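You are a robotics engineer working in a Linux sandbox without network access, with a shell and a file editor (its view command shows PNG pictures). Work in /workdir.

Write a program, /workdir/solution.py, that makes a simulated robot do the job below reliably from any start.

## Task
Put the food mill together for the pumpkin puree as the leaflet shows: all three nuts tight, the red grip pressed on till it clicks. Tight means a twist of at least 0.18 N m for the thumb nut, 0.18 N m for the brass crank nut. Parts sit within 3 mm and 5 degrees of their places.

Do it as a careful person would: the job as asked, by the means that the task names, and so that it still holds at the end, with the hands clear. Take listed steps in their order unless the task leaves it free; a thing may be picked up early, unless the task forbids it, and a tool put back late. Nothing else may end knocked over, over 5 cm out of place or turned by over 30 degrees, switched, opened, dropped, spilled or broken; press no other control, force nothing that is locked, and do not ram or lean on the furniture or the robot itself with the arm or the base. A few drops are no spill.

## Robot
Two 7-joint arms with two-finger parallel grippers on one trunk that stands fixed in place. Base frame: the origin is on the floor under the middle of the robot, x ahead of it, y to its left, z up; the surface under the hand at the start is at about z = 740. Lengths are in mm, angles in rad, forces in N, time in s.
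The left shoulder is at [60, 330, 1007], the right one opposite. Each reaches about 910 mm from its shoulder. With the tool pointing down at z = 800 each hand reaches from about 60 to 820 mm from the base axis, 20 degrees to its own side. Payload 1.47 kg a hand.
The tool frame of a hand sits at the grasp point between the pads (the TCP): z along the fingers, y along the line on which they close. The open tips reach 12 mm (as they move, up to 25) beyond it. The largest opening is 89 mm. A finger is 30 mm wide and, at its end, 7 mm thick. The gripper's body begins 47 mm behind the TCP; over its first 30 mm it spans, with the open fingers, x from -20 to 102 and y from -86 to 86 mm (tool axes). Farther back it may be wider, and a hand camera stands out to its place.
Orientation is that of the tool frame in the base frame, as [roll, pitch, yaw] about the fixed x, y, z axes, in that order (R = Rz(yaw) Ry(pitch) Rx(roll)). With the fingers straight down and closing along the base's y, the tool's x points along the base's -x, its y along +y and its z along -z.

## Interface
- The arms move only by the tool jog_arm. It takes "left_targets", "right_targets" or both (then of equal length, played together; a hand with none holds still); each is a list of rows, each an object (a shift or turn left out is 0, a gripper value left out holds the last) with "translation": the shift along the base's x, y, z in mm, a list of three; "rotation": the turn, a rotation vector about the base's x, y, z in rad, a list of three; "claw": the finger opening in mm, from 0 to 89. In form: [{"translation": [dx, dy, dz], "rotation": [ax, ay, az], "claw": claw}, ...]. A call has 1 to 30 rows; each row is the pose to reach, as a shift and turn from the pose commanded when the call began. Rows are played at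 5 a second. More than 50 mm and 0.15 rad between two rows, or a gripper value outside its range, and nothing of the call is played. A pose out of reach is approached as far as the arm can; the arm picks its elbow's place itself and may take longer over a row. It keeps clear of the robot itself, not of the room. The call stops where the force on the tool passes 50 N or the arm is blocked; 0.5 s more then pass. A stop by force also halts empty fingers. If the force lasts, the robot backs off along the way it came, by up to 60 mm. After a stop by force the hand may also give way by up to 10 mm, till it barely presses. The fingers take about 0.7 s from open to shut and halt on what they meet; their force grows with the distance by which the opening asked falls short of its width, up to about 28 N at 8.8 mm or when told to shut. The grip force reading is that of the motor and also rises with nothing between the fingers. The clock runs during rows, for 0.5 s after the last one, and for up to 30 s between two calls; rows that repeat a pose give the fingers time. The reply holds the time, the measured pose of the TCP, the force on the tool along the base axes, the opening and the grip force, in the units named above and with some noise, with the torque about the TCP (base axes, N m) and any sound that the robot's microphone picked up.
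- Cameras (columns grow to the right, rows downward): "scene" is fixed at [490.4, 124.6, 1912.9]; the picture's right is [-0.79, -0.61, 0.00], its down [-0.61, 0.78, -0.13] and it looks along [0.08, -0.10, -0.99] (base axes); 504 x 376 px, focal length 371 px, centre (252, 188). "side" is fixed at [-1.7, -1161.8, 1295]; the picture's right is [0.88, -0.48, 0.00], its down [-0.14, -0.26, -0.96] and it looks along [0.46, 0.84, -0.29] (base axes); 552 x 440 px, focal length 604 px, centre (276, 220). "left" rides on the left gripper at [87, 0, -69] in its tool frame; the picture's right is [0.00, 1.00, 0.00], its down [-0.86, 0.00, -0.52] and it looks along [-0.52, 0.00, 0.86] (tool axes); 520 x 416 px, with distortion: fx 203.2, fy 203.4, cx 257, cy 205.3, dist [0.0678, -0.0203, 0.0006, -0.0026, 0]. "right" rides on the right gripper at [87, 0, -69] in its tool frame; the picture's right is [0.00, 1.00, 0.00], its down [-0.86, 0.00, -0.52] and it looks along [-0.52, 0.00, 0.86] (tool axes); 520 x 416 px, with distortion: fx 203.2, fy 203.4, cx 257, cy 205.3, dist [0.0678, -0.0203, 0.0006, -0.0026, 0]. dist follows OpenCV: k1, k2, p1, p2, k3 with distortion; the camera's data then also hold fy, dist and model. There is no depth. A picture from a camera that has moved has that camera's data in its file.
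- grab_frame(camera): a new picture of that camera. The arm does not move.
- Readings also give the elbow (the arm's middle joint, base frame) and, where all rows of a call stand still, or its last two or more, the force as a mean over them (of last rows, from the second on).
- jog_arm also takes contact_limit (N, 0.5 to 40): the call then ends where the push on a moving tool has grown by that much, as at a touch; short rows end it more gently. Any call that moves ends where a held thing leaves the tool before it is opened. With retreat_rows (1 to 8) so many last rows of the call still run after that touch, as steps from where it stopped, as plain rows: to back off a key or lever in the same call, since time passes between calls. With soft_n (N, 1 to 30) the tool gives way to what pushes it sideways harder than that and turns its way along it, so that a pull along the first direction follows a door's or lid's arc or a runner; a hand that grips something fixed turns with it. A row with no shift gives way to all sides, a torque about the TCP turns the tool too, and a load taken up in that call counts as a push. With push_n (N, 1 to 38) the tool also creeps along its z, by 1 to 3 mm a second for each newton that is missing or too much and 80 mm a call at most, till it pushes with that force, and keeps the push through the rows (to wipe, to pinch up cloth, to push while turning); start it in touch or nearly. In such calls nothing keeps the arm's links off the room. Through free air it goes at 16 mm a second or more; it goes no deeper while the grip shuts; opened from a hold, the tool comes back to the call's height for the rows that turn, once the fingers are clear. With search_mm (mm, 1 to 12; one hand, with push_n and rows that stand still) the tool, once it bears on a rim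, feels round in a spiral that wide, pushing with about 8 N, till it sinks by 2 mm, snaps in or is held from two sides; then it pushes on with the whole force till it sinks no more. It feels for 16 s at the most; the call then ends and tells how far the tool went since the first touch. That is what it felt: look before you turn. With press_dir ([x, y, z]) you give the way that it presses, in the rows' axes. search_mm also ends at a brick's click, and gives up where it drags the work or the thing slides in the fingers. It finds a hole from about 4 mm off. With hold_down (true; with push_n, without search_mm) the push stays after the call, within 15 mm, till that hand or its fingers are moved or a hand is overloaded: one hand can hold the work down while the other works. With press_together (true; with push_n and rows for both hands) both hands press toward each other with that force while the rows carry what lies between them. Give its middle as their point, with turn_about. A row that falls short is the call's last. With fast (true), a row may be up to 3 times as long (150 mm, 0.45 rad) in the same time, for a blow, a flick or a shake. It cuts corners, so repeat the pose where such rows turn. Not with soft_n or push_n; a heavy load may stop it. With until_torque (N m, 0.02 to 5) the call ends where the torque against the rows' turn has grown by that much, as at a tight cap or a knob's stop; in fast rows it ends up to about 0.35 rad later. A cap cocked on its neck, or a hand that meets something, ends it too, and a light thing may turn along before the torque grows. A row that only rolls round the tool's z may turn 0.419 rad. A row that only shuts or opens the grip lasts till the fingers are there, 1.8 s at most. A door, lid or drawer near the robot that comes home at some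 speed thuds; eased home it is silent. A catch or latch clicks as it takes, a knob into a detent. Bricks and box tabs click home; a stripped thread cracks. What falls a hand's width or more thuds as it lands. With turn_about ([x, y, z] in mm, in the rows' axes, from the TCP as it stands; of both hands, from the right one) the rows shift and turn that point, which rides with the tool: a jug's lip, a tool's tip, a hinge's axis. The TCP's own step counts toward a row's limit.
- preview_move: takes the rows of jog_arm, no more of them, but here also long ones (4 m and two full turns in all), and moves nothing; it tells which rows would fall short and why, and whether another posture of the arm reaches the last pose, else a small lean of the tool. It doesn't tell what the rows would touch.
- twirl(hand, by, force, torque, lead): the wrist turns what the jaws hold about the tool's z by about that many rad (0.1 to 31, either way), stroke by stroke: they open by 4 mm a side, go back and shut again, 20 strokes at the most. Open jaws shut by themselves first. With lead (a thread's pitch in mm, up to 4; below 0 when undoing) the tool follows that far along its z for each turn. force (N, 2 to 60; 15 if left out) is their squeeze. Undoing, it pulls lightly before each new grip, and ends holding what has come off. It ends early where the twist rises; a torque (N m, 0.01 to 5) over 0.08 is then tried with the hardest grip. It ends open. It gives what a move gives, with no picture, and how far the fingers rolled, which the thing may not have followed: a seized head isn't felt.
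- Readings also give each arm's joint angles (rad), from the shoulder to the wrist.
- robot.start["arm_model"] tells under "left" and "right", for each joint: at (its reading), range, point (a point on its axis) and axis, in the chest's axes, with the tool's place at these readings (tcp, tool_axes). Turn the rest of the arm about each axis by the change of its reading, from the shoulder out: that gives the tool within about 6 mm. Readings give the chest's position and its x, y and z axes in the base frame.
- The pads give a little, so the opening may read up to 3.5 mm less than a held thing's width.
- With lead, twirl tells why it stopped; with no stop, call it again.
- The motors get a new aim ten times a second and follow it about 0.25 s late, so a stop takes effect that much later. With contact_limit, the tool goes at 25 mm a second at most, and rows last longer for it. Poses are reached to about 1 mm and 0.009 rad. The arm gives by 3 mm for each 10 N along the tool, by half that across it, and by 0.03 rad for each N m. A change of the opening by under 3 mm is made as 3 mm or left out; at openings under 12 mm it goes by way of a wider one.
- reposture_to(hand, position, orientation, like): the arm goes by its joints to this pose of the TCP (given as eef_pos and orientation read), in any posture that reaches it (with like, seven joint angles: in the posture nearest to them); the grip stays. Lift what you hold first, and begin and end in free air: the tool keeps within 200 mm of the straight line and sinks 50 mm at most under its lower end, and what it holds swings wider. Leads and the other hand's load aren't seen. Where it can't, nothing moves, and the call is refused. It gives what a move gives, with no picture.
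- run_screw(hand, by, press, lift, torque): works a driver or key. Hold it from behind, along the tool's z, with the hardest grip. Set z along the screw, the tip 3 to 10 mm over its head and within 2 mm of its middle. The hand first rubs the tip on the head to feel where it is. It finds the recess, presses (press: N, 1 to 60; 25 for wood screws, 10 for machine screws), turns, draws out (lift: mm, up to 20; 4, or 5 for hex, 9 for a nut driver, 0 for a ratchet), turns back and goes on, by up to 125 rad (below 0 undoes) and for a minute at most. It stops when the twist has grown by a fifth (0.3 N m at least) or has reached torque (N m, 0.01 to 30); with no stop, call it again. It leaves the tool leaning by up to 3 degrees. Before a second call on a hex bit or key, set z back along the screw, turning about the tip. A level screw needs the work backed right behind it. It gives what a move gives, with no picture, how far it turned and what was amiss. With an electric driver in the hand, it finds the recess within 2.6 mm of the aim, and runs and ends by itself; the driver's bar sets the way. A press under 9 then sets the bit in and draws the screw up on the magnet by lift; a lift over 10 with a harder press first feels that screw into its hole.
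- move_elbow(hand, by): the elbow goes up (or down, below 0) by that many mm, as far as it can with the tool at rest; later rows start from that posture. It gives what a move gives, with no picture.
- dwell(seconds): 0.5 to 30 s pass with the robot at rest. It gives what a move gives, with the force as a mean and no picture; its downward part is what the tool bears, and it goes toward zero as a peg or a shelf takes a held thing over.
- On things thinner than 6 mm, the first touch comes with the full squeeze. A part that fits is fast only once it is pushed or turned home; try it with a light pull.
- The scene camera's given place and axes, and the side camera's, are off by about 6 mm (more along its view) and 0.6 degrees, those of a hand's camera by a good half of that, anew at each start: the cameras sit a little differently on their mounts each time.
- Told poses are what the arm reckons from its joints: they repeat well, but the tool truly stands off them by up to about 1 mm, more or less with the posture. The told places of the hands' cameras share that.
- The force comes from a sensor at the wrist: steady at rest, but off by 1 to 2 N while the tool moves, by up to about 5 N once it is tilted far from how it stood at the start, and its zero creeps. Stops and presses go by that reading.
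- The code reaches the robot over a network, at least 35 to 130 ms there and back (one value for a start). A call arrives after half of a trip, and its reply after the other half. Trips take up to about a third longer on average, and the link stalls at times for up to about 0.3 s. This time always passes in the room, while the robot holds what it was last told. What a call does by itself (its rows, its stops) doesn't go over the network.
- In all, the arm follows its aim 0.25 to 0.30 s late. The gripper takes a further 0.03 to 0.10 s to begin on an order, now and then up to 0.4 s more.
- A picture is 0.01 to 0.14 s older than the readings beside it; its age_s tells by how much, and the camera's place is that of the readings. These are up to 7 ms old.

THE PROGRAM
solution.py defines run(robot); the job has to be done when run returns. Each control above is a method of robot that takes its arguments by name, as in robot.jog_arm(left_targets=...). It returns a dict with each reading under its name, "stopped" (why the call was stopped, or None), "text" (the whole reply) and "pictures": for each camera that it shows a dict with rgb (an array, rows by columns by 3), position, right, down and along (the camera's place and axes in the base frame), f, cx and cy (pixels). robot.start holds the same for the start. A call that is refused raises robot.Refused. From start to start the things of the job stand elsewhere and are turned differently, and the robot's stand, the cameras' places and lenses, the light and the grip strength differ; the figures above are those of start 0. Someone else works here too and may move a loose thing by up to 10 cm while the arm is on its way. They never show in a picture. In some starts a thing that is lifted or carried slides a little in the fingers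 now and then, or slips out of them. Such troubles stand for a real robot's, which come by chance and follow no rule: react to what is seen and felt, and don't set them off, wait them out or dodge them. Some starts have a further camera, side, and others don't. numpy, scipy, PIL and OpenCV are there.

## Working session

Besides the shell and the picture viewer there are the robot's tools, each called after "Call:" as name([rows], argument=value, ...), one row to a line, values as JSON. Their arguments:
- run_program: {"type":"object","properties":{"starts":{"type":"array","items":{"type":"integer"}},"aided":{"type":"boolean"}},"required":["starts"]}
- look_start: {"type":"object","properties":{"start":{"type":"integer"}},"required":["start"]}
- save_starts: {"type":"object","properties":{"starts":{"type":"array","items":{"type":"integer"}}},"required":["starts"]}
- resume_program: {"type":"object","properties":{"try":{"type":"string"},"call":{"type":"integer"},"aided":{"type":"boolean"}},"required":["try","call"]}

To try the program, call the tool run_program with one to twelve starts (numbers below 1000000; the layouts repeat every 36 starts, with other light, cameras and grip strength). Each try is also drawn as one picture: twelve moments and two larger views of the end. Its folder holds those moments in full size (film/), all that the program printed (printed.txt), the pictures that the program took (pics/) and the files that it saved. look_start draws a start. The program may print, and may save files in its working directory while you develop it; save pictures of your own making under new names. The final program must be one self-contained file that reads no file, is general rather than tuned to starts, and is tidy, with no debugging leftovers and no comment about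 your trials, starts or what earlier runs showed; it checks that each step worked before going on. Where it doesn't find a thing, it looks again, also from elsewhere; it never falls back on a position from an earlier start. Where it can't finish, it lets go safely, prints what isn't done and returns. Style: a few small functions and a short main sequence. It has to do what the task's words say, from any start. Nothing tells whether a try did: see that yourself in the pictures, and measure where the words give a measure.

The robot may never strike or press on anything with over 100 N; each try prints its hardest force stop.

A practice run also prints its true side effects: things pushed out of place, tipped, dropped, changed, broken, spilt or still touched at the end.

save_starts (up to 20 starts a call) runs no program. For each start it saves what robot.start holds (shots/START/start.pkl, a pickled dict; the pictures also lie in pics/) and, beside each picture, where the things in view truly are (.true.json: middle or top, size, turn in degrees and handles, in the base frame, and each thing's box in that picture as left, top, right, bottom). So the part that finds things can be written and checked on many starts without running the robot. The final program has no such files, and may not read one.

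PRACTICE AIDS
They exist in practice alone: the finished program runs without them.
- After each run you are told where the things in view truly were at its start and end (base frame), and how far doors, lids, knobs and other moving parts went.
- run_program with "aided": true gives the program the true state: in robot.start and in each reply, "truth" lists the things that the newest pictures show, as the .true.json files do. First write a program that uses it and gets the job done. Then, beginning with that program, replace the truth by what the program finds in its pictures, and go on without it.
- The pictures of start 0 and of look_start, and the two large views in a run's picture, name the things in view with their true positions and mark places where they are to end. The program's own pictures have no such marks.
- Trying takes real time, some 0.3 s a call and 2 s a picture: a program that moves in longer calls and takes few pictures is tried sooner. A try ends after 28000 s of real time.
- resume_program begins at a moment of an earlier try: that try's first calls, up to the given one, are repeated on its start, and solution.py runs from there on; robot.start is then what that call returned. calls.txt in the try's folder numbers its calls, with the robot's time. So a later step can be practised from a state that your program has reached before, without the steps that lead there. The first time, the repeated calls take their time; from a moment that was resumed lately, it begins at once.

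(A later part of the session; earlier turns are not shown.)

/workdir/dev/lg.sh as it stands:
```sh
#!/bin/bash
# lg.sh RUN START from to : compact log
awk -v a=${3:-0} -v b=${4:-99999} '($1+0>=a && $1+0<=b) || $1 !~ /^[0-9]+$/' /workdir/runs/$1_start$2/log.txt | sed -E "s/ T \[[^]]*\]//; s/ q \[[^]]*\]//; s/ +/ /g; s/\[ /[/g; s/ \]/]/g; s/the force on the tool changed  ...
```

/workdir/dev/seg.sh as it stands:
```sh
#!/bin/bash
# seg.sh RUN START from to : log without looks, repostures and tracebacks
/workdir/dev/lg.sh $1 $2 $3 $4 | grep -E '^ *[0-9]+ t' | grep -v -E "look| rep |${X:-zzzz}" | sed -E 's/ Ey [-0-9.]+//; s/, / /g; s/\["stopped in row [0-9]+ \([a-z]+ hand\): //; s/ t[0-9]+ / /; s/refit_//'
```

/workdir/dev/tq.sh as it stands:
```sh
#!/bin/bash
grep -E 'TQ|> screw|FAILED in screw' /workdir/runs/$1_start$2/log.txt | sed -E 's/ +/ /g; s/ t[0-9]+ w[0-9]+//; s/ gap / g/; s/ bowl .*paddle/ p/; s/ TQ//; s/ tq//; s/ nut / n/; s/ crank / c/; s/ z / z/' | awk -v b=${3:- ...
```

View /workdir/v/a.png

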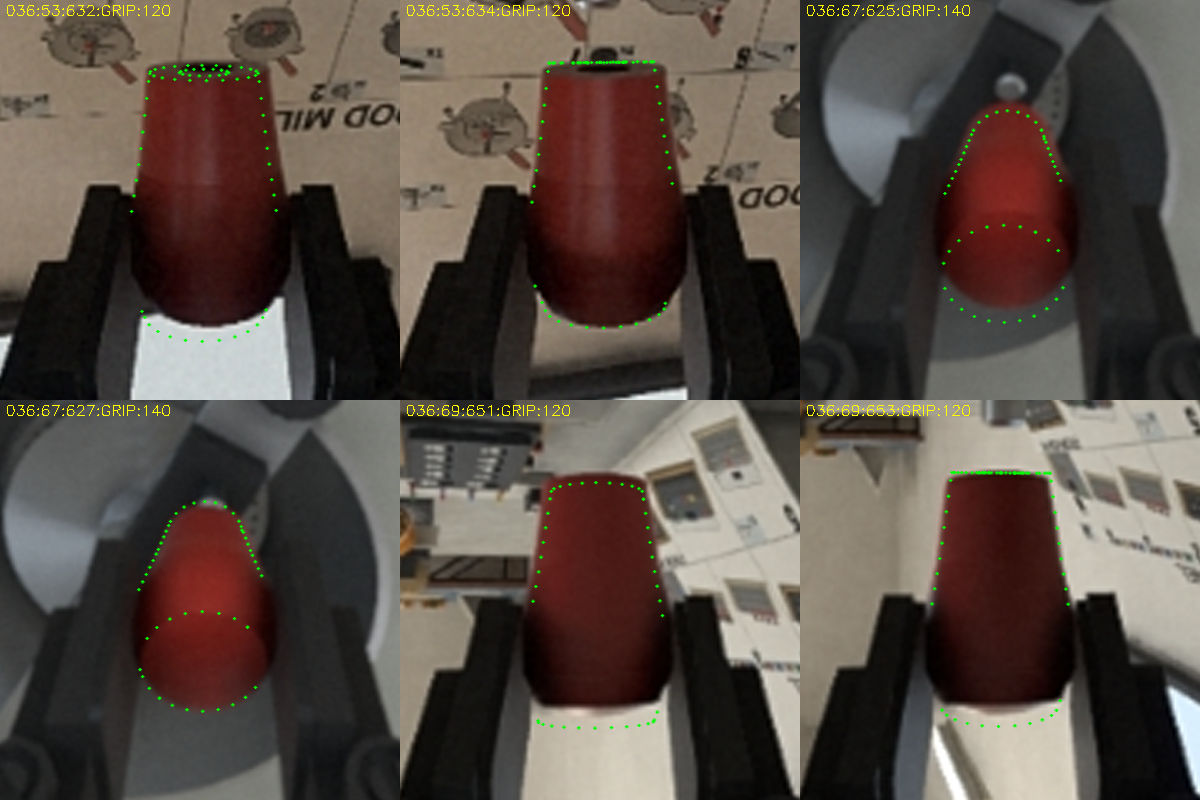

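```bash
cd /workdir && for s in 53 47 62 67 69 75 72; do echo == $s; grep -E "= calibrate" runs/036_start$s/log.txt | sed -E 's/.*calibrate//; s/bowl.*ERR/ERR/; s/ +/ /g'; awk '/ look /{side=$NF} /> pick/{first=1} /= refit_load/{ if(first){print side, $0}; first=0}' runs/036_start$s/log.txt | sed -E 's/ t[0-9]+ w[0-9]+ += refit_load//; s/ +/ /g; s/\[ /[/g; s/ \]/]/g; s/ \[[0-9]{3}[^]]*\] y[-0-9.]+//' | cut -c1-150; done; sed -n '/^def fit/,/^def match/p' src/30_vision.py
```

```text
== 53
 True [ 5.4 2.7 -0.5] [-0.6 0.1 -0.2] ERR [ 0.4 -0.7 -0. ] (y-89 t0)
 True [2.6 3.3 2.3] [-0.3 0.1 -0. ] ERR [ 1. 2. -0.] (y-89 t0)
left 54 from [-2.2 0.2 37.5] moved [-0.5 -1. 0.4] [0.3 0.5 0.2] sieve disc t0.6 ERR [1.9 1.3 -0.5] (y-113 t0)
right 77 from [-0.3 0.1 86.6] moved [-0.2 0.6 -1.1] [-0.1 -1.1 1.] paddle t1.1 ERR [2.7 -0.5 -2.1] (y-88 t0)
right 99 from [-0.1 -0.5 52.5] moved [0.3 0.7 0.2] [0.3 -0.6 0.] sleeve t0.7 ERR [1.4 0.6 -0.3] (y98 t1)
left 125 from [39.5 -0.3 26.7] moved [0.4 -0.2 0.1] [0. 0.1 -0.4] cross bar t0.1 ERR [0.9 1.8 -1.7] (y-88 t0)
left 155 from [-3.5 -0.4 28.8] moved [0.6 0. 0.8] [-0. 5.6 -0.] first thumb nut t5.6 ERR [1.5 1. -0.5] (y162 t0)
right 285 from [-6.1 -0.4 29.3] moved [1. 0.7 1.3] [-0.3 7.2 -0.1] second thumb nut t7.5 ERR [1.2 0.1 -0.5] (y6 t0)
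left 419 from [29.6 0.2 27.1] moved [0.9 0.4 0.1] [0.3 0.7 -0.4] crank t0.8 ERR [1.1 1.9 -0.1] (y-88 t0)
right 442 from [-2.2 0.2 29.8] moved [-0.7 -0.1 2.9] [0.2 3.7 0.] brass nut t3.7 ERR [0.1 -0.3 -2.9] (y134 t1)
left 632 from [34. -0.1 30.7] moved [-0.5 -0.1 4.9] [0.4 -7. -1.] red grip t7.1 ERR [3.1 1.9 -1.7] (y174 t1)
left 745 from [36.4 -0.3 24.4] moved [0.5 -0.2 -0.2] [0. 0.9 0.1] red grip t84.0 ERR [1.6 2.2 -0.8] (y-24 t82)
left 772 from [-35.1 0.2 27.8] moved [1. -0. -3.2] [-0. 0.1 -0.5] red grip t0.4 ERR [-0.3 2. -0.] (y131 t0)
== 47
 True [-0.2 -1.3 -3. ] [-0.5 -0.1 -0.1] ERR [-1.2 0.4 0. ] (y-89 t0)
 True [-2.3 0.2 3.2] [0. 0.4 0.2] ERR [-0.8 0.1 0. ] (y-89 t0)
left 127 from [-3.4 0.5 36.8] moved [-0.9 -1.1 4.4] [0.3 0.5 -0.1] sieve disc t0.8 ERR [0.2 -0.1 -0.3] (y-124 t0)
right 150 from [-1.1 -0.1 87.] moved [0.2 0.1 -0.6] [-0.2 -0.4 1.4] paddle t0.5 ERR [1.8 1. -1.3] (y-89 t0)
right 172 from [-0.6 0.4 53.4] moved [0.6 -0.7 0.2] [0.2 -0.4 0.] sleeve t0.4 ERR [0.8 2.2 -0.1] (y87 t0)
left 199 from [39. 0.2 26.8] moved [0.2 -0.7 2.2] [0.1 -1.7 -0.3] cross bar t1.8 ERR [0.2 1.7 -1.3] (y-89 t2)
right 222 from [-1.3 0.3 29.7] moved [2.1 -0.4 0.3] [-0.1 5.9 0.] first thumb nut t5.9 ERR [0.9 1.2 -0.8] (y73 t0)
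right 357 from [-1.9 0.5 28.8] moved [-0. -0.4 3.] [0.4 3.8 0.1] second thumb nut t3.9 ERR [-0.5 0.6 -3.3] (y-51 t2)
left 495 from [17.7 -0.1 30.6] moved [1.2 0.2 0.] [-0. 0.6 0.2] crank t0.8 ERR [0.3 1.4 -0.3] (y-91 t0)
right 527 from [-0.6 -0.4 27.5] moved [-0.6 0. 0.] [0. 0.5 0.] brass nut t0.6 ERR [-0.9 1. -2.] (y51 t0)
left 736 from [25.3 0.4 43.1] moved [5.6 0.3 -2.] [-0.7 5.5 1.] red grip t5.6 ERR [0.7 1.1 -4.] (y84 t0)
== 62
 True [ 1.3 -2.7 2. ] [ 0. 0.1 -0.1] ERR [-0.5 0.7 0. ] (y-90 t0)
 True [-2.1 1.5 -2.6] [-0.1 0.5 0.2] ERR [-3. -0.2 0. ] (y-90 t0)
left 55 from [-2.9 0. 36.3] moved [0.3 0.7 0.5] [-0.3 0.3 -0.1] sieve disc t0.7 ERR [-1.1 -0.6 0.2] (y-95 t0)
right 79 from [0.8 -0.1 86.4] moved [-0.4 0.6 -1.4] [-0. -1.8 0.1] paddle t1.8 ERR [3.3 0.6 -1.9] (y-90 t0)
right 101 from [-3.9 0. 43.8] moved [0.6 -0.1 -0.] [0.2 0. 0.1] sleeve t0.3 ERR [1.6 0.6 -1.4] (y-50 t0)
left 127 from [39.9 0.2 26.] moved [1.7 -0.1 0.1] [0.1 -0.3 -0.6] cross bar t0.1 ERR [-1.4 -1.8 -1.] (y-90 t0)
right 150 from [-11.3 0.7 28.6] moved [-0.1 -0.8 0.1] [-0. -0.8 -0.] first thumb nut t0.9 ERR [1.3 -0.3 0.5] (y165 t0)
right 289 from [-8.3 -0.1 29.7] moved [-1.5 0.3 -0.3] [0.2 -5.6 0.2] second thumb nut t5.5 ERR [1.4 0.6 -0.2] (y64 t1)
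left 418 from [-31.9 -0.4 25.] moved [1.4 0.9 2.2] [0.5 -3.9 -0.5] crank t3.9 ERR [-1.8 -0.6 -2.7] (y-94 t2)
right 499 from [-2.1 0.5 28.8] moved [2.6 -0.3 0.4] [2.1 9.1 0.2] brass nut t9.4 ERR [2.2 0.3 -0.6] (y112 t9)
left 682 from [-34.6 -0.1 28.1] moved [-0.1 -0. 1.9] [0.3 4.4 1.2] red grip t4.9 ERR [-1.6 -0.8 -2.8] (y151 t1)
== 67
 True [-0.5 -0.6 2.3] [0.1 0.1 0. ] ERR [-1.5 0.4 0. ] (y-89 t0)
 True [ 2. -2.3 6.5] [-0.2 0.2 0. ] ERR [-2.3 -1. 0. ] (y-89 t0)
left 57 from [-3.5 -0. 36.4] moved [0.3 0.7 0.6] [-0. 0.5 -0.] sieve disc t0.4 ERR [-0.8 -1.3 -0.2] (y-114 t0)
right 80 from [-0. 1. 86.9] moved [-0. -0.9 0.1] [-0.4 -1.4 0.8] paddle t1.5 ERR [2.6 0.2 -0.5] (y-89 t0)
right 102 from [-0.4 0.3 42.5] moved [0.1 -0.6 -0.2] [-0.2 0.1 -0.] sleeve t0.4 ERR [0.1 -0.1 -1.] (y61 t0)
left 128 from [40. -0.3 27.] moved [1.5 1.2 -0.1] [-0. -0. 0.4] cross bar t0.1 ERR [-0.8 -1.4 -1.7] (y-89 t0)
right 154 from [-1.4 0.1 30.8] moved [0.7 -0.9 0.3] [-0.1 -0. -0.] first thumb nut t0.2 ERR [0.7 0.6 -0.4] (y139 t1)
right 274 from [-4.2 -0.6 29.5] moved [0.8 -0. 0.1] [0.1 -0. 0.1] second thumb nut t0.1 ERR [-0.5 -0.2 -2.] (y143 t1)
left 404 from [-30. 0.4 26.5] moved [0.2 0.4 1.8] [0.2 -1.3 0.1] crank t1.5 ERR [-1.4 -0.5 -3.1] (y-91 t0)
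left 439 from [2. 0.4 29.7] moved [-0.7 -0.5 -0.] [0.3 3.6 -0.1] brass nut t3.6 ERR [0.7 -0.3 -0.5] (y180 t1)
left 625 from [-4.6 0.3 46.2] moved [3.3 0.2 0.2] [0.2 -0.2 0.1] red grip t0.4 ERR [0.8 -4. 0.2] (y-137 t0)
left 770 from [-9.5 -0. 46.6] moved [2. 0.4 -0.1] [0.1 0.1 0.1] red grip t0.3 ERR [1. -2.4 0.8] (y-113 t1)
== 69
 True [-1.7 -2.7 3.1] [-0.1 0.3 0.3] ERR [-1.4 -0.4 -0. ] (y-88 t0)
 True [ 2. -2.8 -3.2] [-0.3 0.3 0.2] ERR [-2. -0.7 -0. ] (y-88 t0)
left 57 from [-3.9 -0.6 36.4] moved [0.6 1.5 0.6] [-0.3 0.5 -0.2] sieve disc t0.5 ERR [-0.3 -1.3 -0.6] (y-113 t0)
right 81 from [-0.4 0. 86.5] moved [-0.8 0. -1.6] [-0.2 -1.4 0.4] paddle t1.4 ERR [1.3 -0.6 -1.1] (y-88 t0)
right 103 from [-0.2 -0.2 53.2] moved [0. -0.3 0.1] [0.2 -0.2 -0.] sleeve t0.1 ERR [0.6 -0.7 0.1] (y8 t0)
left 129 from [39.3 -0.3 27.3] moved [1.2 0.8 -0.3] [-0.1 -0.1 -0.1] cross bar t0.1 ERR [-0.8 0. -1.9] (y-89 t0)
right 153 from [0.1 0.3 27.8] moved [-0.8 -0.6 -0.1] [0.1 0.3 -0.] first thumb nut t0.3 ERR [-1.4 -1. -2.5] (y-52 t1)
right 276 from [-2. 0.8 28.7] moved [0.9 -0.4 0.] [0.1 0.2 0.] second thumb nut t0.3 ERR [0.5 -0.5 0.1] (y2 t2)
left 435 from [-30.7 -0.3 26.9] moved [1.6 -0.7 -2.2] [0.2 -11. 1.2] crank t11.3 ERR [0.6 -1.3 2.4] (y-93 t6)
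right 468 from [-0.3 -0.1 32.5] moved [1. -0.4 3.] [-0.2 4.1 0.] brass nut t4.0 ERR [0.2 -0.6 -1.6] (y-40 t0)
left 651 from [25.3 -0.7 43.7] moved [7.6 0.2 -6.5] [-0.3 13.5 0.4] red grip t13.4 ERR [-1.4 2.7 -1.7] (y106 t1)
left 733 from [15.1 -0.2 49.3] moved [-0.1 -1.4 3.8] [2. -1.9 -1.4] red grip t3.2 ERR [0.1 -2.4 -2.8] (y126 t3)
== 75
 True [-2.9 -0.7 3. ] [-0.5 0.1 0.2] ERR [-1. -0.1 0. ] (y-91 t0)
 True [-4. 1.6 0.5] [-0.5 0.3 0.4] ERR [-1.9 -1.3 0. ] (y-91 t0)
left 56 from [-3.5 -0.2 37.3] moved [0.9 1.2 0.5] [-0.2 0.2 -0.1] sieve disc t0.3 ERR [-0.1 -1.4 -0.7] (y-106 t0)
right 80 from [0.3 0.1 86.4] moved [-0.5 0.2 0.3] [-0.3 -0.2 1.] paddle t0.5 ERR [1. -0.7 -2.9] (y-91 t0)
right 102 from [0.2 -0.2 43.4] moved [0.6 -0.1 0.2] [-0.3 -0.3 -0.] sleeve t0.5 ERR [0.9 -0.1 -0.8] (y36 t0)
left 129 from [-0.5 0.3 25.8] moved [0.9 -0.2 0.4] [0. -0.3 0.4] cross bar t0.4 ERR [-1. -0.8 -1.4] (y-92 t0)
right 160 from [-0.1 -0.1 27.6] moved [-0.3 -0.4 0.1] [0.2 0.5 0.] first thumb nut t0.4 ERR [-0.5 -0.9 -2.3] (y-78 t2)
right 283 from [-6.3 0.2 30.] moved [0.2 -0.4 1.1] [-0.4 6.2 -0.2] second thumb nut t6.4 ERR [1. 0.7 -0.8] (y-33 t1)
left 409 from [-29.2 0.7 27.4] moved [-0. -0.3 1.9] [0.1 -1.4 0.3] crank t1.4 ERR [-1. -0.2 -3.3] (y-89 t0)
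right 469 from [-8.8 0.2 29.7] moved [0.2 -0.8 -0.] [0. -0.2 0.1] brass nut t0.2 ERR [0.6 0.4 0.2] (y78 t0)
left 660 from [28.8 0.1 40.3] moved [3.1 -0.1 0.2] [0. -0.1 -0.1] red grip t0.2 ERR [-0.2 -0.3 -2.9] (y56 t1)
== 72
 True [-2. -4. -2.7] [-0.3 0.4 0.3] ERR [-0.1 -0.4 -0. ] (y-90 t0)
 True [-0.3 -1.5 3.1] [-0.4 -0.1 -0.1] ERR [-2.5 0.2 -0. ] (y-90 t0)
left 57 from [-2.4 0.1 36.2] moved [0.2 0.2 0.5] [-0. 0.2 -0.] sieve disc t0.4 ERR [-0.7 -0. -0.4] (y-120 t0)
right 96 from [0.2 -0.1 86.6] moved [-0.1 -0.4 0.4] [0.7 -0.7 -0.1] paddle t1.1 ERR [2.1 -0.4 -1.3] (y-90 t1)
right 118 from [0.2 0.2 52.7] moved [0.5 0.1 0.2] [-0.1 -0.4 0.] sleeve t0.1 ERR [0.8 0.5 -0.4] (y66 t1)
left 141 from [39.5 -0.1 26.5] moved [1.7 0.9 0.7] [0.1 -0.2 0.4] cross bar t0.2 ERR [-1.2 0.3 -1.9] (y-90 t0)
right 164 from [-2.6 0.7 29.6] moved [0.3 -0.6 0.1] [0. 0.1 0.] first thumb nut t0.4 ERR [1. -0.4 -1.4] (y-126 t1)
right 284 from [-1.6 -0.1 29.7] moved [1.2 -0. 0.2] [0.1 0.2 0.1] second thumb nut t0.3 ERR [2.2 0.5 0.3] (y-76 t1)
def fit(thing, pose, views, others=(), slack=(20, 20, 20, 1, 1, 1), axes=np.eye(3),
        reaches=(5, 4, 3, 2, 2, 1.5), calibrate=None):
    """Moves a pose till the thing's edges lie on those in the views.

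    slack is how far it may shift along and turn about the axes. The camera of the arm
    named by calibrate is corrected along with it.
    """
    stiffness = np.diag(1 / np.r_[slack, [4, 4, 4, 0.01, 0.01, 0.01] if calibrate else []] ** 2)
    total = np.zeros(len(stiffness))
    for step, reach in enumerate(reaches):
        if step % 2 == 0:
            shown = [shown_edges(thing, pose, view, others) for view in views]
        middle = apply(pose, thing.middle)
        matrix, pull = stiffness.copy(), -stiffness @ total
        for view, edges in zip(views, shown):
            if len(edges) == 0:
                continue
            edges = moved(pose, edges)
            points = edges[:, :3]
            pixels, normal, offset, quality = edge_offsets(view, thing, edges, reach)
            weight = quality * np.maximum(1 - (offset / reach) ** 2, 0) ** 2
            slope = ((view.project(points + 0.01 * np.eye(3)[:, None]) - pixels) * normal).sum(2).T * 100
            columns = [slope @ axes, np.cross(points - middle, slope) @ axes]
            if calibrate:
                own = -view.camera[:3, :3] * (view.arm is calibrate)
                columns += [slope @ own, np.cross(points - view.eye, slope) @ own]
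            jacobian = np.hstack(columns)
            matrix += jacobian.T @ (jacobian * weight[:, None])
            pull += jacobian.T @ (weight * offset)
        change = np.linalg.solve(matrix, pull)
        total += change
        pose = shift(*axes @ change[:3]) @ about(middle, turn(*axes @ change[3:6])) @ pose
        if calibrate:
            calibrate.camera_error = calibrate.camera_error @ shift(*change[6:9]) @ turn(*change[9:])
    return pose




def best_fit(thing, starts, views, others, slack):
    """The best match that a fit from any of these poses comes to, and its pose."""
    poses = [fit(thing, start, views, others, slack) for start in starts]
    return max(((match(thing, pose, views, others)[0], pose) for pose in poses), key=lambda found: found[0])


def likeliest(thing, pose, views, others, changes, count):
    """Of the poses that these changes make of pose, so many whose edges run best along those in the views."""
    total = np.zeros(len(changes))
    for view in views:
        edges = moved(pose, shown_edges(thing, pose, view, others))
        if len(edges):
            edges = edges[::len(edges) // 150 + 1]
            run = unit(view.project(edges[:, :3] + 0.1 * edges[:, 3:]) - view.project(edges[:, :3])) @ (1j, 1)
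            field = edge_field(view.image, 0.04) * view.clear
            field = cv2.GaussianBlur(np.dstack([field.real, field.imag]).astype(np.float32), (0, 0), 1)
            total += (sample(field, view.project(apply(changes, edges[:, :3]))) @ (1, -1j) @ run ** 2).real
    return changes[total.argsort()[::-1][:count]] @ pose
```

```bash
cd /workdir; W=130 dev/seg.sh 036 67 624 735 | grep -E 'TOUCH|cl:|= |> ' | sed -E 's/\[-?1[0-9.]+ -?[0-9.]+ -?[0-9.]+\] F/F/; s/ g 27.*//' | cut -c1-130
```

```text
 625 = load from [-4.6 0.3 46.2] moved [3.3 0.2 0.2] [0.2 -0.2 0.1] red grip [629.8 -88. 934.2] y-58.3 t0.4 ERR [0.8 -4
 625 = mill True m0.44/368 bowl [637.7 6.2 806.] y-90.3 t0.0 ERR [-1.3 -0.8 0.] (y-90 t0)
 625 = part True m0.41/80 crank [627.7 -52.6 875.9] y-87.3 t0.3 ERR [-0.3 -1.6 0.9] (y-88 t1)
 626 . l 11 {cl: 4} [627. -80.4 940.5] F [0.2 0.4 0.0]
 627 = load from [-1.4 0.5 46.4] moved [0.5 0.2 -0.] [0.1 0.3 0.1] red grip [629.1 -85.5 915.4] y-57.4 t0.2 ERR [1.1 -3
 627 = mill True m0.46/362 bowl [637.6 6.1 806.] y-90.3 t0.0 ERR [-1.4 -0.9 0.] (y-90 t0)
 627 = part True m0.41/59 crank [628.1 -52.8 875.9] y-87.6 t0.2 ERR [0.1 -1.8 0.9] (y-88 t1)
 629 . l 9 {cl: 4} [628.2 -81. 932.4] F [-0.2 0.7 1.0]
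 629 > pass_rim above 11.3
 631 . l 5 {cl: 4} [628.2 -80.2 932.5] F [0.1 0.2 0.5]
 634 . l 5 {cl: 4} [627.7 -85. 932.3] F [0.1 0.7 0.6]
 637 . l 5 {cl: 4} [628.1 -76. 932.3] F [0.0 0.7 0.6]
 640 . l 5 {cl: 4} [630.8 -80.9 932.2] F [0.0 0.5 0.6]
 643 . l 5 {cl: 4} [626. -80.9 932.3] F [0.1 0.5 0.9]
 646 . l 5 {cl: 4} [629.9 -85.6 932.4] F [-0.2 0.7 0.7]
 649 . l 5 {cl: 4} [625.1 -85.8 932.2] F [0.1 0.5 0.4]
 652 . l 5 {cl: 4} [631. -76.1 931.9] F [-0.2 0.5 0.9]
 655 . l 5 {cl: 4} [625.7 -76.5 927.4] F [-0.3 0.1 0.3]
 655 = pass_rim True above 6.3
 656 . l 9 {cl: 4} [625.7 -77.1 918.3] F [-0.2 0.7 0.5]
 656 = lower True above -2.8
 656 > caught 
 659 = caught False red grip
 661 = load from [-0.9 0.7 46.4] moved [0.5 -0.1 -0.1] [0.1 0.2 0.1] red grip [627.9 -82.1 929.8] y-57.5 t0.1 ERR [0.9
 661 = mill True m0.46/362 bowl [637.9 5.7 806.] y-90.2 t0.0 ERR [-1.1 -1.3 0.] (y-90 t0)
 661 = part True m0.45/89 crank [633.6 -53.2 875.8] y-77.2 t0.5 ERR [-0.4 -3.2 0.8] (y-77 t1)
 662 . l 11 {cl: 4} [638.2 -80.8 940.2] F [0.0 0.5 -0.3]
 663 = load from [-0.4 0.6 46.3] moved [-0.4 -0.1 -0.1] [0.2 0.7 0.2] red grip [640.9 -85.3 915.3] y-47.6 t0.7 ERR [0.
 663 = mill True m0.47/379 bowl [638. 5.6 806.] y-90.1 t0.0 ERR [-1. -1.4 -0.] (y-90 t0)
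 663 = part True m0.39/57 crank [634.3 -51.6 876.] y-76.9 t0.1 ERR [0.3 -1.6 1.] (y-77 t1)
 665 . l 9 {cl: 4} [638.9 -80.1 931.8] F [-0.1 0.4 0.0]
 665 > pass_rim above 10.9
 667 . l 5 {cl: 4} [640. -78.7 931.9] F [-0.3 0.4 0.7]
 670 . l 5 {cl: 4} [640.4 -84.4 932.2] F [0.0 0.5 0.9]
 673 . l 5 {cl: 4} [639.9 -75.6 932.] F [-0.1 0.3 0.6]
 676 . l 5 {cl: 4} [642.1 -79.4 932.] F [0.1 0.5 0.5]
 679 . l 5 {cl: 4} [637.4 -79.5 932.1] F [-0.4 1.0 0.5]
 682 . l 5 {cl: 4} [643.7 -84.3 932.4] F [-0.1 0.5 0.3]
 685 . l 5 {cl: 4} [639.2 -83.9 932.3] F [-0.5 0.5 0.8]
 688 . l 5 {cl: 4} [641. -74.6 931.8] F [0.0 0.1 0.3]
 691 . l 4 {cl: 4} [635.9 -77.4 931.8] F [0.0 0.1 0.5]
 694 . l 5 {cl: 4} [644.5 -79.1 931.3] F [0.3 -0.1 0.7]
 695 = pass_rim True above 1.1
 696 . l 6 {cl: 4} [644.9 -79.5 920.9] F [-0.4 0.3 0.0]
 696 = lower True above -0.0
 696 > caught 
 699 = caught False red grip
 701 = load from [-0.8 0.5 46.2] moved [0.9 -0.2 -0.2] [0. 1.3 0.1] red grip [647.6 -82.9 929.4] y-47.0 t1.3 ERR [0.6 
 701 = mill True m0.47/381 bowl [638.1 5.3 806.] y-90.0 t0.0 ERR [-0.9 -1.7 -0.] (y-90 t0)
 701 = part True m0.41/77 crank [636.5 -51.1 875.9] y-72.7 t0.5 ERR [0.5 -2.1 0.9] (y-72 t0)
 702 . l 8 {cl: 4} [643.6 -78.8 940.6] F [-0.5 0.1 -0.3]
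 703 = load from [0.1 0.3 46.] moved [0.4 0.4 -0.] [-0.1 0.3 -0.] red grip [646.4 -83. 915.9] y-42.6 t0.4 ERR [1.4 -3.
 703 = mill True m0.49/384 bowl [637.9 5.1 806.] y-90.0 t0.0 ERR [-1.1 -1.9 -0.] (y-90 t0)
 703 = part True m0.37/59 crank [636. -51. 876.] y-72.0 t0.1 ERR [0. -2. 1.] (y-72 t0)
 705 . l 9 {cl: 4} [643.9 -78.5 932.6] F [-0.3 0.7 -0.4]
 705 > pass_rim above 11.9
 707 . l 5 {cl: 4} [644.5 -77.8 932.2] F [-0.3 0.0 -0.2]
 710 . l 5 {cl: 4} [645.6 -82.2 932.] F [-0.2 0.3 0.6]
 713 . l 4 {cl: 4} [642.8 -73.9 931.7] F [-0.1 0.5 0.2]
 716 . l 5 {cl: 4} [646.5 -77.9 931.6] F [0.1 0.5 0.6]
 719 . l 4 {cl: 4} [642. -79.2 931.4] F [-0.1 0.3 0.7]
 721 . l 5 {cl: 4} [647.9 -82.4 931.8] F [-0.1 0.2 0.5]
 724 . l 5 {cl: 4} [642.9 -83.2 931.7] F [-0.3 0.7 0.6]
 727 . l 5 {cl: 4} [644.7 -73. 931.4] F [-0.4 0.3 0.7]
 729 . l 5 {cl: 4} [640.1 -74.9 927.1] F [-0.3 0.7 -0.2]
 729 = pass_rim True above 6.4
 730 . l 9 {cl: 4} [640. -75.5 917.7] F [-0.5 0.6 0.7]
 730 = lower True above -3.0
 730 > caught 
 733 = caught False red grip
 734 > set_down 
```

```bash
cd /workdir && sed -n 120,260p src/20_shapes.py; sed -n '1,/^def fit/p' src/30_vision.py
```

```text
    def overturned(self, pose):
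        return tilt(pose) > radians(max(self.rests) + 45)

    def hides(self, points, eye):
        """Which points it hides from eye, all in its own frame."""
        start = np.maximum(norm(points - self.middle, axis=1) - self.radius, 0)
        steps = start[:, None] + np.r_[0.8, 1.3, 2, 3, 4.5, np.arange(6, min(2 * self.radius, 240), 3)]
        rays = points[:, None] + unit(eye - points)[:, None] * steps[..., None]
        hit = self.box.contains(rays, 0)
        rays, inside = rays[hit], np.zeros(hit.sum(), bool)
        for piece in self.shape:
            inside = inside & ~piece.contains(rays, 0.2) if piece.hole else inside | piece.contains(rays, -0.2)
        hit[hit] = inside
        return hit.any(1)

    def outline(self, pose, eye):
        """The edges that show from eye when it is at pose, in its own frame."""
        eye = apply(inv(pose), eye)
        edges = np.vstack([piece.edges(eye) for piece in self.shape])
        return edges[~self.hides(edges[:, :3], eye)]


class Carrier(Thing):
    """The bowl or the crank. Its riders hide some of its edges; the bar and the grip add their own."""

    @property
    def riders(self):
        return [part for part in (PARTS if self is BOWL else [GRIP]) if part.mounted]

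    def outline(self, pose, eye):
        edges, fixed = super().outline(pose, eye), BAR if self is BOWL else GRIP
        if fixed.mounted:
            at = inv(self.pose) @ fixed.pose
            edges = np.vstack([edges, moved(at, fixed.outline(pose @ at, eye))])
        for part in self.riders:
            back = inv(part.pose) @ self.pose
            edges = edges[~part.hides(apply(back, edges[:, :3]), apply(back @ inv(pose), eye))]
        return edges


def nut(name, paint):
    return Thing(name, [Round((0, 5), 6, rims=(0,)), Round((5, 15), 12.6), bore((0, 15), 2.8)],
                 (0, 0, 9), paint, rests=(0, 45, 90), spills=(180,))


HANDLE = turn(z=radians(145)) @ shift(z=99) @ turn(y=pi / 2)
STUD, PIN, CLIMB = 106, 66, 7.2
BLADE = [(55 * cos(a), 55 * sin(a), 1.6 + CLIMB * a) for a in np.linspace(0, radians(206), 40)]
BOWL = Carrier('bowl', [
    Round((29, 109.2), (65, 95.8), rims=(1,)), bore((33, 109.2), (62, 91.5)),
    Round((28, 33), 52.5, hole=True, rims=(1,)),
    Round((92, 115), 3.5, HANDLE, rims=()), Round((115, 200), 10.5, HANDLE),
    *[Block((91 * s, 118.7 * s), (-15, 15), (110, 113)) for s in (-1, 1)],
    *[Round((113, 131.5), 2.5, shift(STUD * s), rims=(1,)) for s in (-1, 1)],
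    *[Round((0, 9), 6, turn(z=a) @ shift(96), rims=(1,)) for a in around(3) - pi / 2],
    *[Round((0, 50), 3.5, turn(z=a) @ shift(97, 0, 7) @ turn(y=-0.5), rims=()) for a in around(3) - pi / 2],
], (0, 0, 80), yaws=around(72))
DISC = Thing('sieve disc', [Round((0, 3.3), 60.5, rims=()), Round((3.3, 21), 9, rims=()),
                            Wire(*[(55.2 * cos(a), 55.2 * sin(a), 3.4) for a in spread(0, 2 * pi, 0.08)])], (0, 0, 5), 'dotted')
PADDLE = Thing('paddle', [
    Round((0, 29.7), 13.3, rims=(1,)), Round((29.7, 87.5), 5.8), Block((-3.7, 3.7), (-3.7, 3.7), (87.5, 97.8)),
    Round((97.8, 108), 3, rims=(1,)), Wire(BLADE[0] * np.array([0.25, 0.25, 1]), *BLADE, BLADE[-1] * np.array([0.25, 0.25, 1])),
], (0, 0, 25), yaws=around(12), rests=(0, 15), spills=(97, 120))
SLEEVE = Thing('sleeve', [Round((0, 47), 11), bore((0, 47), 6.2)], (0, 0, 23.5), 'white', rests=(0, 90))
BAR = Thing('cross bar', [Block((-119, 119), (-14, 14), (0, 6)), bore((0, 6), 6.3),
                          bore((0, 6), 3.5, -STUD), bore((0, 6), 3.5, STUD)], (0, 0, 3), yaws=around(72) / 2)
CRANK = Carrier('crank', [Block((-12.5, 78.5), (-12, 12), (0, 10)), Round((10, 25), 4, shift(PIN)),
                          Block((-3.85, 3.85), (-3.85, 3.85), (0, 10), hole=True)],
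                (33, 0, 5), 'black', around(48), spills=(90,))
GRIP = Thing('red grip', [Round((0, 14, 33, 42), (8.8, 10.7, 13.8, 10.5)), bore((0, 20), 4)], (0, 0, 24), 'red', rests=(0, 83), spills=(180,))
THUMB_NUTS = nut('first thumb nut', 'black'), nut('second thumb nut', 'black')
BRASS_NUT = nut('brass nut', 'brass')
LEAFLETS = [Thing('leaflet', [Block((0, 3), (-210, 210), (0, 306), turn(y=radians(30)))], (0, 0, 0),
                  yaws=radians(np.arange(-12, 13, 1.5))) for _ in range(2)]
PARTS = DISC, PADDLE, BAR, CRANK, GRIP, BRASS_NUT, *THUMB_NUTS, SLEEVE
THINGS = BOWL, *LEAFLETS, *PARTS


def fingertip(gap):
    """How far the fingers reach beyond the tool's origin."""
    return 55 * cos(np.arcsin((gap - 18.4) / 110)) - 30.2


@lru_cache
def hand_shape(gap):
    """Boxes round the two fingers, then round their links, the body, the camera and the wrist."""
    tip, half = fingertip(gap), gap / 2
    return [*[Block((-15, 15), (s * half, s * (half + 8)), (tip - 25, tip)) for s in (-1, 1)],
            *[Block((-15, 15), (s * half, s * (half + 16)), (tip - 60, tip - 25)) for s in (-1, 1)],
            *[Block((-18, 18), (s * half, s * (half + 40)), (tip - 90, tip - 55)) for s in (-1, 1)],
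            Block((-20, 20), (-55, 55), (-77, -47)), Block((20, 104), (-18, 18), (-140, -47)),
            Block((-40, 40), (-55, 55), (-150, -77)), Block((-60, 45), (-42, 42), (-290, -100))]


# ---------------------------------------------------------------- pictures

class View:
    """A picture from a hand camera."""

    def __init__(self, picture, arm):
        self.lens, self.arm, self.tool = picture, arm, arm.pose
        self.told = shift(*picture['position'])
        self.told[:3, :3] = Rotation.from_matrix(np.c_[picture['right'], picture['down'], picture['along']]).as_matrix()
        self.image = cv2.GaussianBlur(picture['rgb'].astype(np.float32), (0, 0), 0.7)
        self.clear = np.zeros(self.image.shape[:2], np.uint8)
        self.clear[3:int(0.82 * len(self.clear)), 3:-3] = 1
        for block in hand_shape(arm.gap)[:6]:
            corners = self.project(apply(self.tool, block.corners)).astype(np.int32)
            cv2.fillConvexPoly(self.clear, cv2.convexHull(corners), 0)
        self.clear = cv2.erode(self.clear, np.ones((5, 5)))
        self.paints = paints(self.image, self.clear)
        self.dots = cv2.GaussianBlur(np.dstack([20 * self.paints['dotted']] * 3), (0, 0), 1)

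    @property
    def camera(self):
        return self.told @ self.arm.camera_error

    @property
    def eye(self):
        return self.camera[:3, 3]

    def project(self, points):
        x, y, z = np.moveaxis(apply(inv(self.camera), points), -1, 0)
        x, y = x / np.maximum(z, 1), y / np.maximum(z, 1)
        k1, k2, p1, p2 = self.lens.get('dist', (0, 0, 0, 0))[:4]
        r = np.minimum(x * x + y * y, 3)
        radial = 1 + k1 * r + k2 * r * r
        u = x * radial + 2 * p1 * x * y + p2 * (r + 2 * x * x)
        v = y * radial + 2 * p2 * x * y + p1 * (r + 2 * y * y)
        return np.stack([u * self.lens['f'] + self.lens['cx'],
                         v * self.lens.get('fy', self.lens['f']) + self.lens['cy']], -1)

    def blank(self, mask, thing):
        """Clears the pixels of mask that the thing covers."""
        for piece in thing.shape:
            points = apply(thing.pose, piece.edges(apply(inv(thing.pose), self.eye))[:, :3])
            points = points[unit(points - self.eye) @ self.camera[:3, 2] > 0.4]
            if len(points):
                cv2.fillConvexPoly(mask, cv2.convexHull(self.project(points).round().astype(np.int32)), 0)

    def sees(self, points, others):
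        """Which points lie in the picture, behind neither the fingers nor other things."""
        seen = sample(self.clear, self.project(points)[None], cv2.INTER_NEAREST)[0] > 0
        for thing in others:
            toward = thing.place - self.eye
            near = seen & (norm(np.cross(unit(points - self.eye), toward), axis=1) < thing.radius)
            if near.any():
                back = inv(thing.pose)
                seen[near] = ~thing.hides(apply(back, points[near]), apply(back, self.eye))
        return seen


def sample(image, pixels, method=cv2.INTER_LINEAR):
    return cv2.remap(image, pixels.astype(np.float32), None, method)


def ramp(value, low, high):
    return np.clip((value - low) / (high - low), 0, 1)


def dotted(image, clear):
    """Where small dark spots lie close together."""
    light = cv2.GaussianBlur(np.log(image.mean(2) + 15), (0, 0), 0.8)
    xx, xy, yy = (cv2.Sobel(light, -1, *order) for order in ((2, 0), (1, 1), (0, 2)))
    spots = ramp((xx + yy) / 2 - hypot((xx - yy) / 2, xy), 0.07, 0.12) * clear
    return cv2.morphologyEx(spots, cv2.MORPH_CLOSE, cv2.getStructuringElement(cv2.MORPH_ELLIPSE, (19, 19)))


def paints(image, clear):
    """How black, white, red, brass and dotted each pixel looks, from 0 to 1."""
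    white = np.median(image[clear > 0], axis=0)
    r, g, b = np.moveaxis(image * white.mean() / white + 4, -1, 0)
    light = np.maximum(r, g)
    ground = cv2.morphologyEx(cv2.medianBlur(light, 5), cv2.MORPH_CLOSE, np.ones((45, 45)))
    shade = cv2.morphologyEx(cv2.medianBlur(np.minimum(light, 255).astype(np.uint8), 15), cv2.MORPH_OPEN, np.ones((35, 35)))
    grey = ramp(r / b, 1.7, 1.3)
    return {'black': ramp(light / ground, 0.65, 0.45) * grey,
            'white': ramp(light / np.maximum(shade, 1.08 * white.mean()), 1.1, 1.3) * grey,
            'red': ramp(r / g, 1.7, 2.3),
            'brass': ramp(g / b, 1.9, 2.6),
            'dotted': dotted(image, clear)}


def edge_field(image, faint):
    """The edges as complex numbers: at twice the angle of their run, and of size a half where they are so faint."""
    level = cv2.blur(image.mean(2), (5, 5)) + 15
    square = ((np.gradient(image, axis=0) + 1j * np.gradient(image, axis=1)) ** 2).sum(2) / level ** 2
    return -square / (abs(square) + faint ** 2)


def edge_offsets(view, thing, edges, reach):
    """For each model edge point: its pixel, its normal, and the offset and quality of the edge seen there."""
    pixels = view.project(edges[:, :3])
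    along = unit(view.project(edges[:, :3] + 0.1 * edges[:, 3:]) - pixels)
    normal = along[:, ::-1] * (-1, 1)
    steps = np.arange(-reach - 1, reach + 1.1, 0.5)
    across = pixels[:, None] + normal[:, None] * steps[:, None]
    image = view.dots if thing.paint == 'dotted' else view.image
    left, mid, right = (sample(image, across + side * along[:, None], cv2.INTER_CUBIC) for side in (-1, 0, 1))
    profile = (left + mid + right) / 3
    level = profile.mean((1, 2))[:, None] + 15
    slope = norm(profile[:, 2:] - profile[:, :-2], axis=2) / level
    skew = norm(right - left, axis=2)[:, 1:-1] / 2 / level
    quality = np.clip((slope ** 2 - 2 * skew ** 2) / (slope ** 2 + 0.06 ** 2), 0, 1)[:, 1:-1]
    peaks = (slope[:, 1:-1] >= slope[:, :-2]) & (slope[:, 1:-1] > slope[:, 2:])
    merit = peaks * quality * slope[:, 1:-1] ** 0.3 * np.exp(-(steps[2:-2] / reach) ** 2)
    rows, best = np.arange(len(edges)), merit.argmax(1)
    a, b, c = (slope[rows, best + k] for k in range(3))
    offset = steps[best + 2] + 0.25 * np.clip((a - c) / np.minimum(a - 2 * b + c, -1e-6), -1, 1)
    return pixels, normal, offset, (peaks * quality)[rows, best]


def shown_edges(thing, pose, view, others):
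    edges = thing.outline(pose, view.eye)
    return edges[view.sees(apply(pose, edges[:, :3]), others)]


def match(thing, pose, views, others=()):
    """The share of the thing's edges, at this pose, that the views bear out; and how many points that rests on."""
    found = [np.zeros(0)]
    for view in views:
        edges = shown_edges(thing, pose, view, others)
        if len(edges):
            _, _, offset, quality = edge_offsets(view, thing, moved(pose, edges), 2)
            found.append(quality * np.exp(-(offset / 1.1) ** 2))
    found = np.concatenate(found)
    return found.sum() / (len(found) + 10), len(found)


def fit(thing, pose, views, others=(), slack=(20, 20, 20, 1, 1, 1), axes=np.eye(3),
```

```bash
cd /workdir && for d in runs/0[1-3]*; do [ -f $d/log.txt ] || continue; grep -E "left the tool|slipped out" $d/log.txt | grep -v Traceback | grep -E '^ *[0-9]+ t' | grep -E "FAILED" | uniq -w 4 | sed -E "s|^|${d#runs/} |; s/ t[0-9]+ w[0-9]+ +FAILED in//" ; done | cut -c1-100; ls runs | wc -l; ls runs | sed 's/.*start//' | sort -n | uniq -c | awk '{printf "%s:%s ",$2,$1}'
```

```text
017_start23   96 insert the sleeve slipped out of the fingers
018_start23   49 insert the sieve disc slipped out of the fingers
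018_start23  165 insert the cross bar slipped out of the fingers
018_start27  166 insert the cross bar slipped out of the fingers
018_start27  430 insert the brass nut slipped out of the fingers
019_start38  489 insert the brass nut slipped out of the fingers
019_start71  118 insert the cross bar slipped out of the fingers
024_start37   49 insert the sieve disc slipped out of the fingers
029_start56   58 insert the sieve disc slipped out of the fingers
030_start42  121 insert the cross bar slipped out of the fingers
030_start47  439 insert the crank slipped out of the fingers
030_start47  673 insert the crank slipped out of the fingers
030_start58  122 insert the cross bar slipped out of the fingers
030_start62   54 insert the sieve disc slipped out of the fingers
032_start47  297 set_down the paddle slipped out of the fingers
034_start47   58 set_down the crank slipped out of the fingers
035_start42   55 set_down the crank slipped out of the fingers
035_start58  103 set_down the brass nut slipped out of the fingers
036_start42  125 insert the cross bar slipped out of the fingers
036_start47   53 insert the sieve disc slipped out of the fingers
036_start72  411 insert the crank slipped out of the fingers
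121
0:6 1:4 2:1 4:2 5:1 7:3 9:3 10:1 12:2 14:1 16:2 19:1 23:2 27:1 28:1 30:1 32:1 34:2 35:2 36:8 37:2 38:5 39:1 40:4 41:2 42:3 43:2 44:1 45:2 46:3 47:4 49:4 50:5 51:1 52:2 53:2 54:1 56:2 57:2 58:3 60:1 61:2 62:5 63:1 65:1 66:2 67:1 68:3 69:1 70:1 71:1 72:1 75:1 76:1 82:1 112:1 118:1 
```

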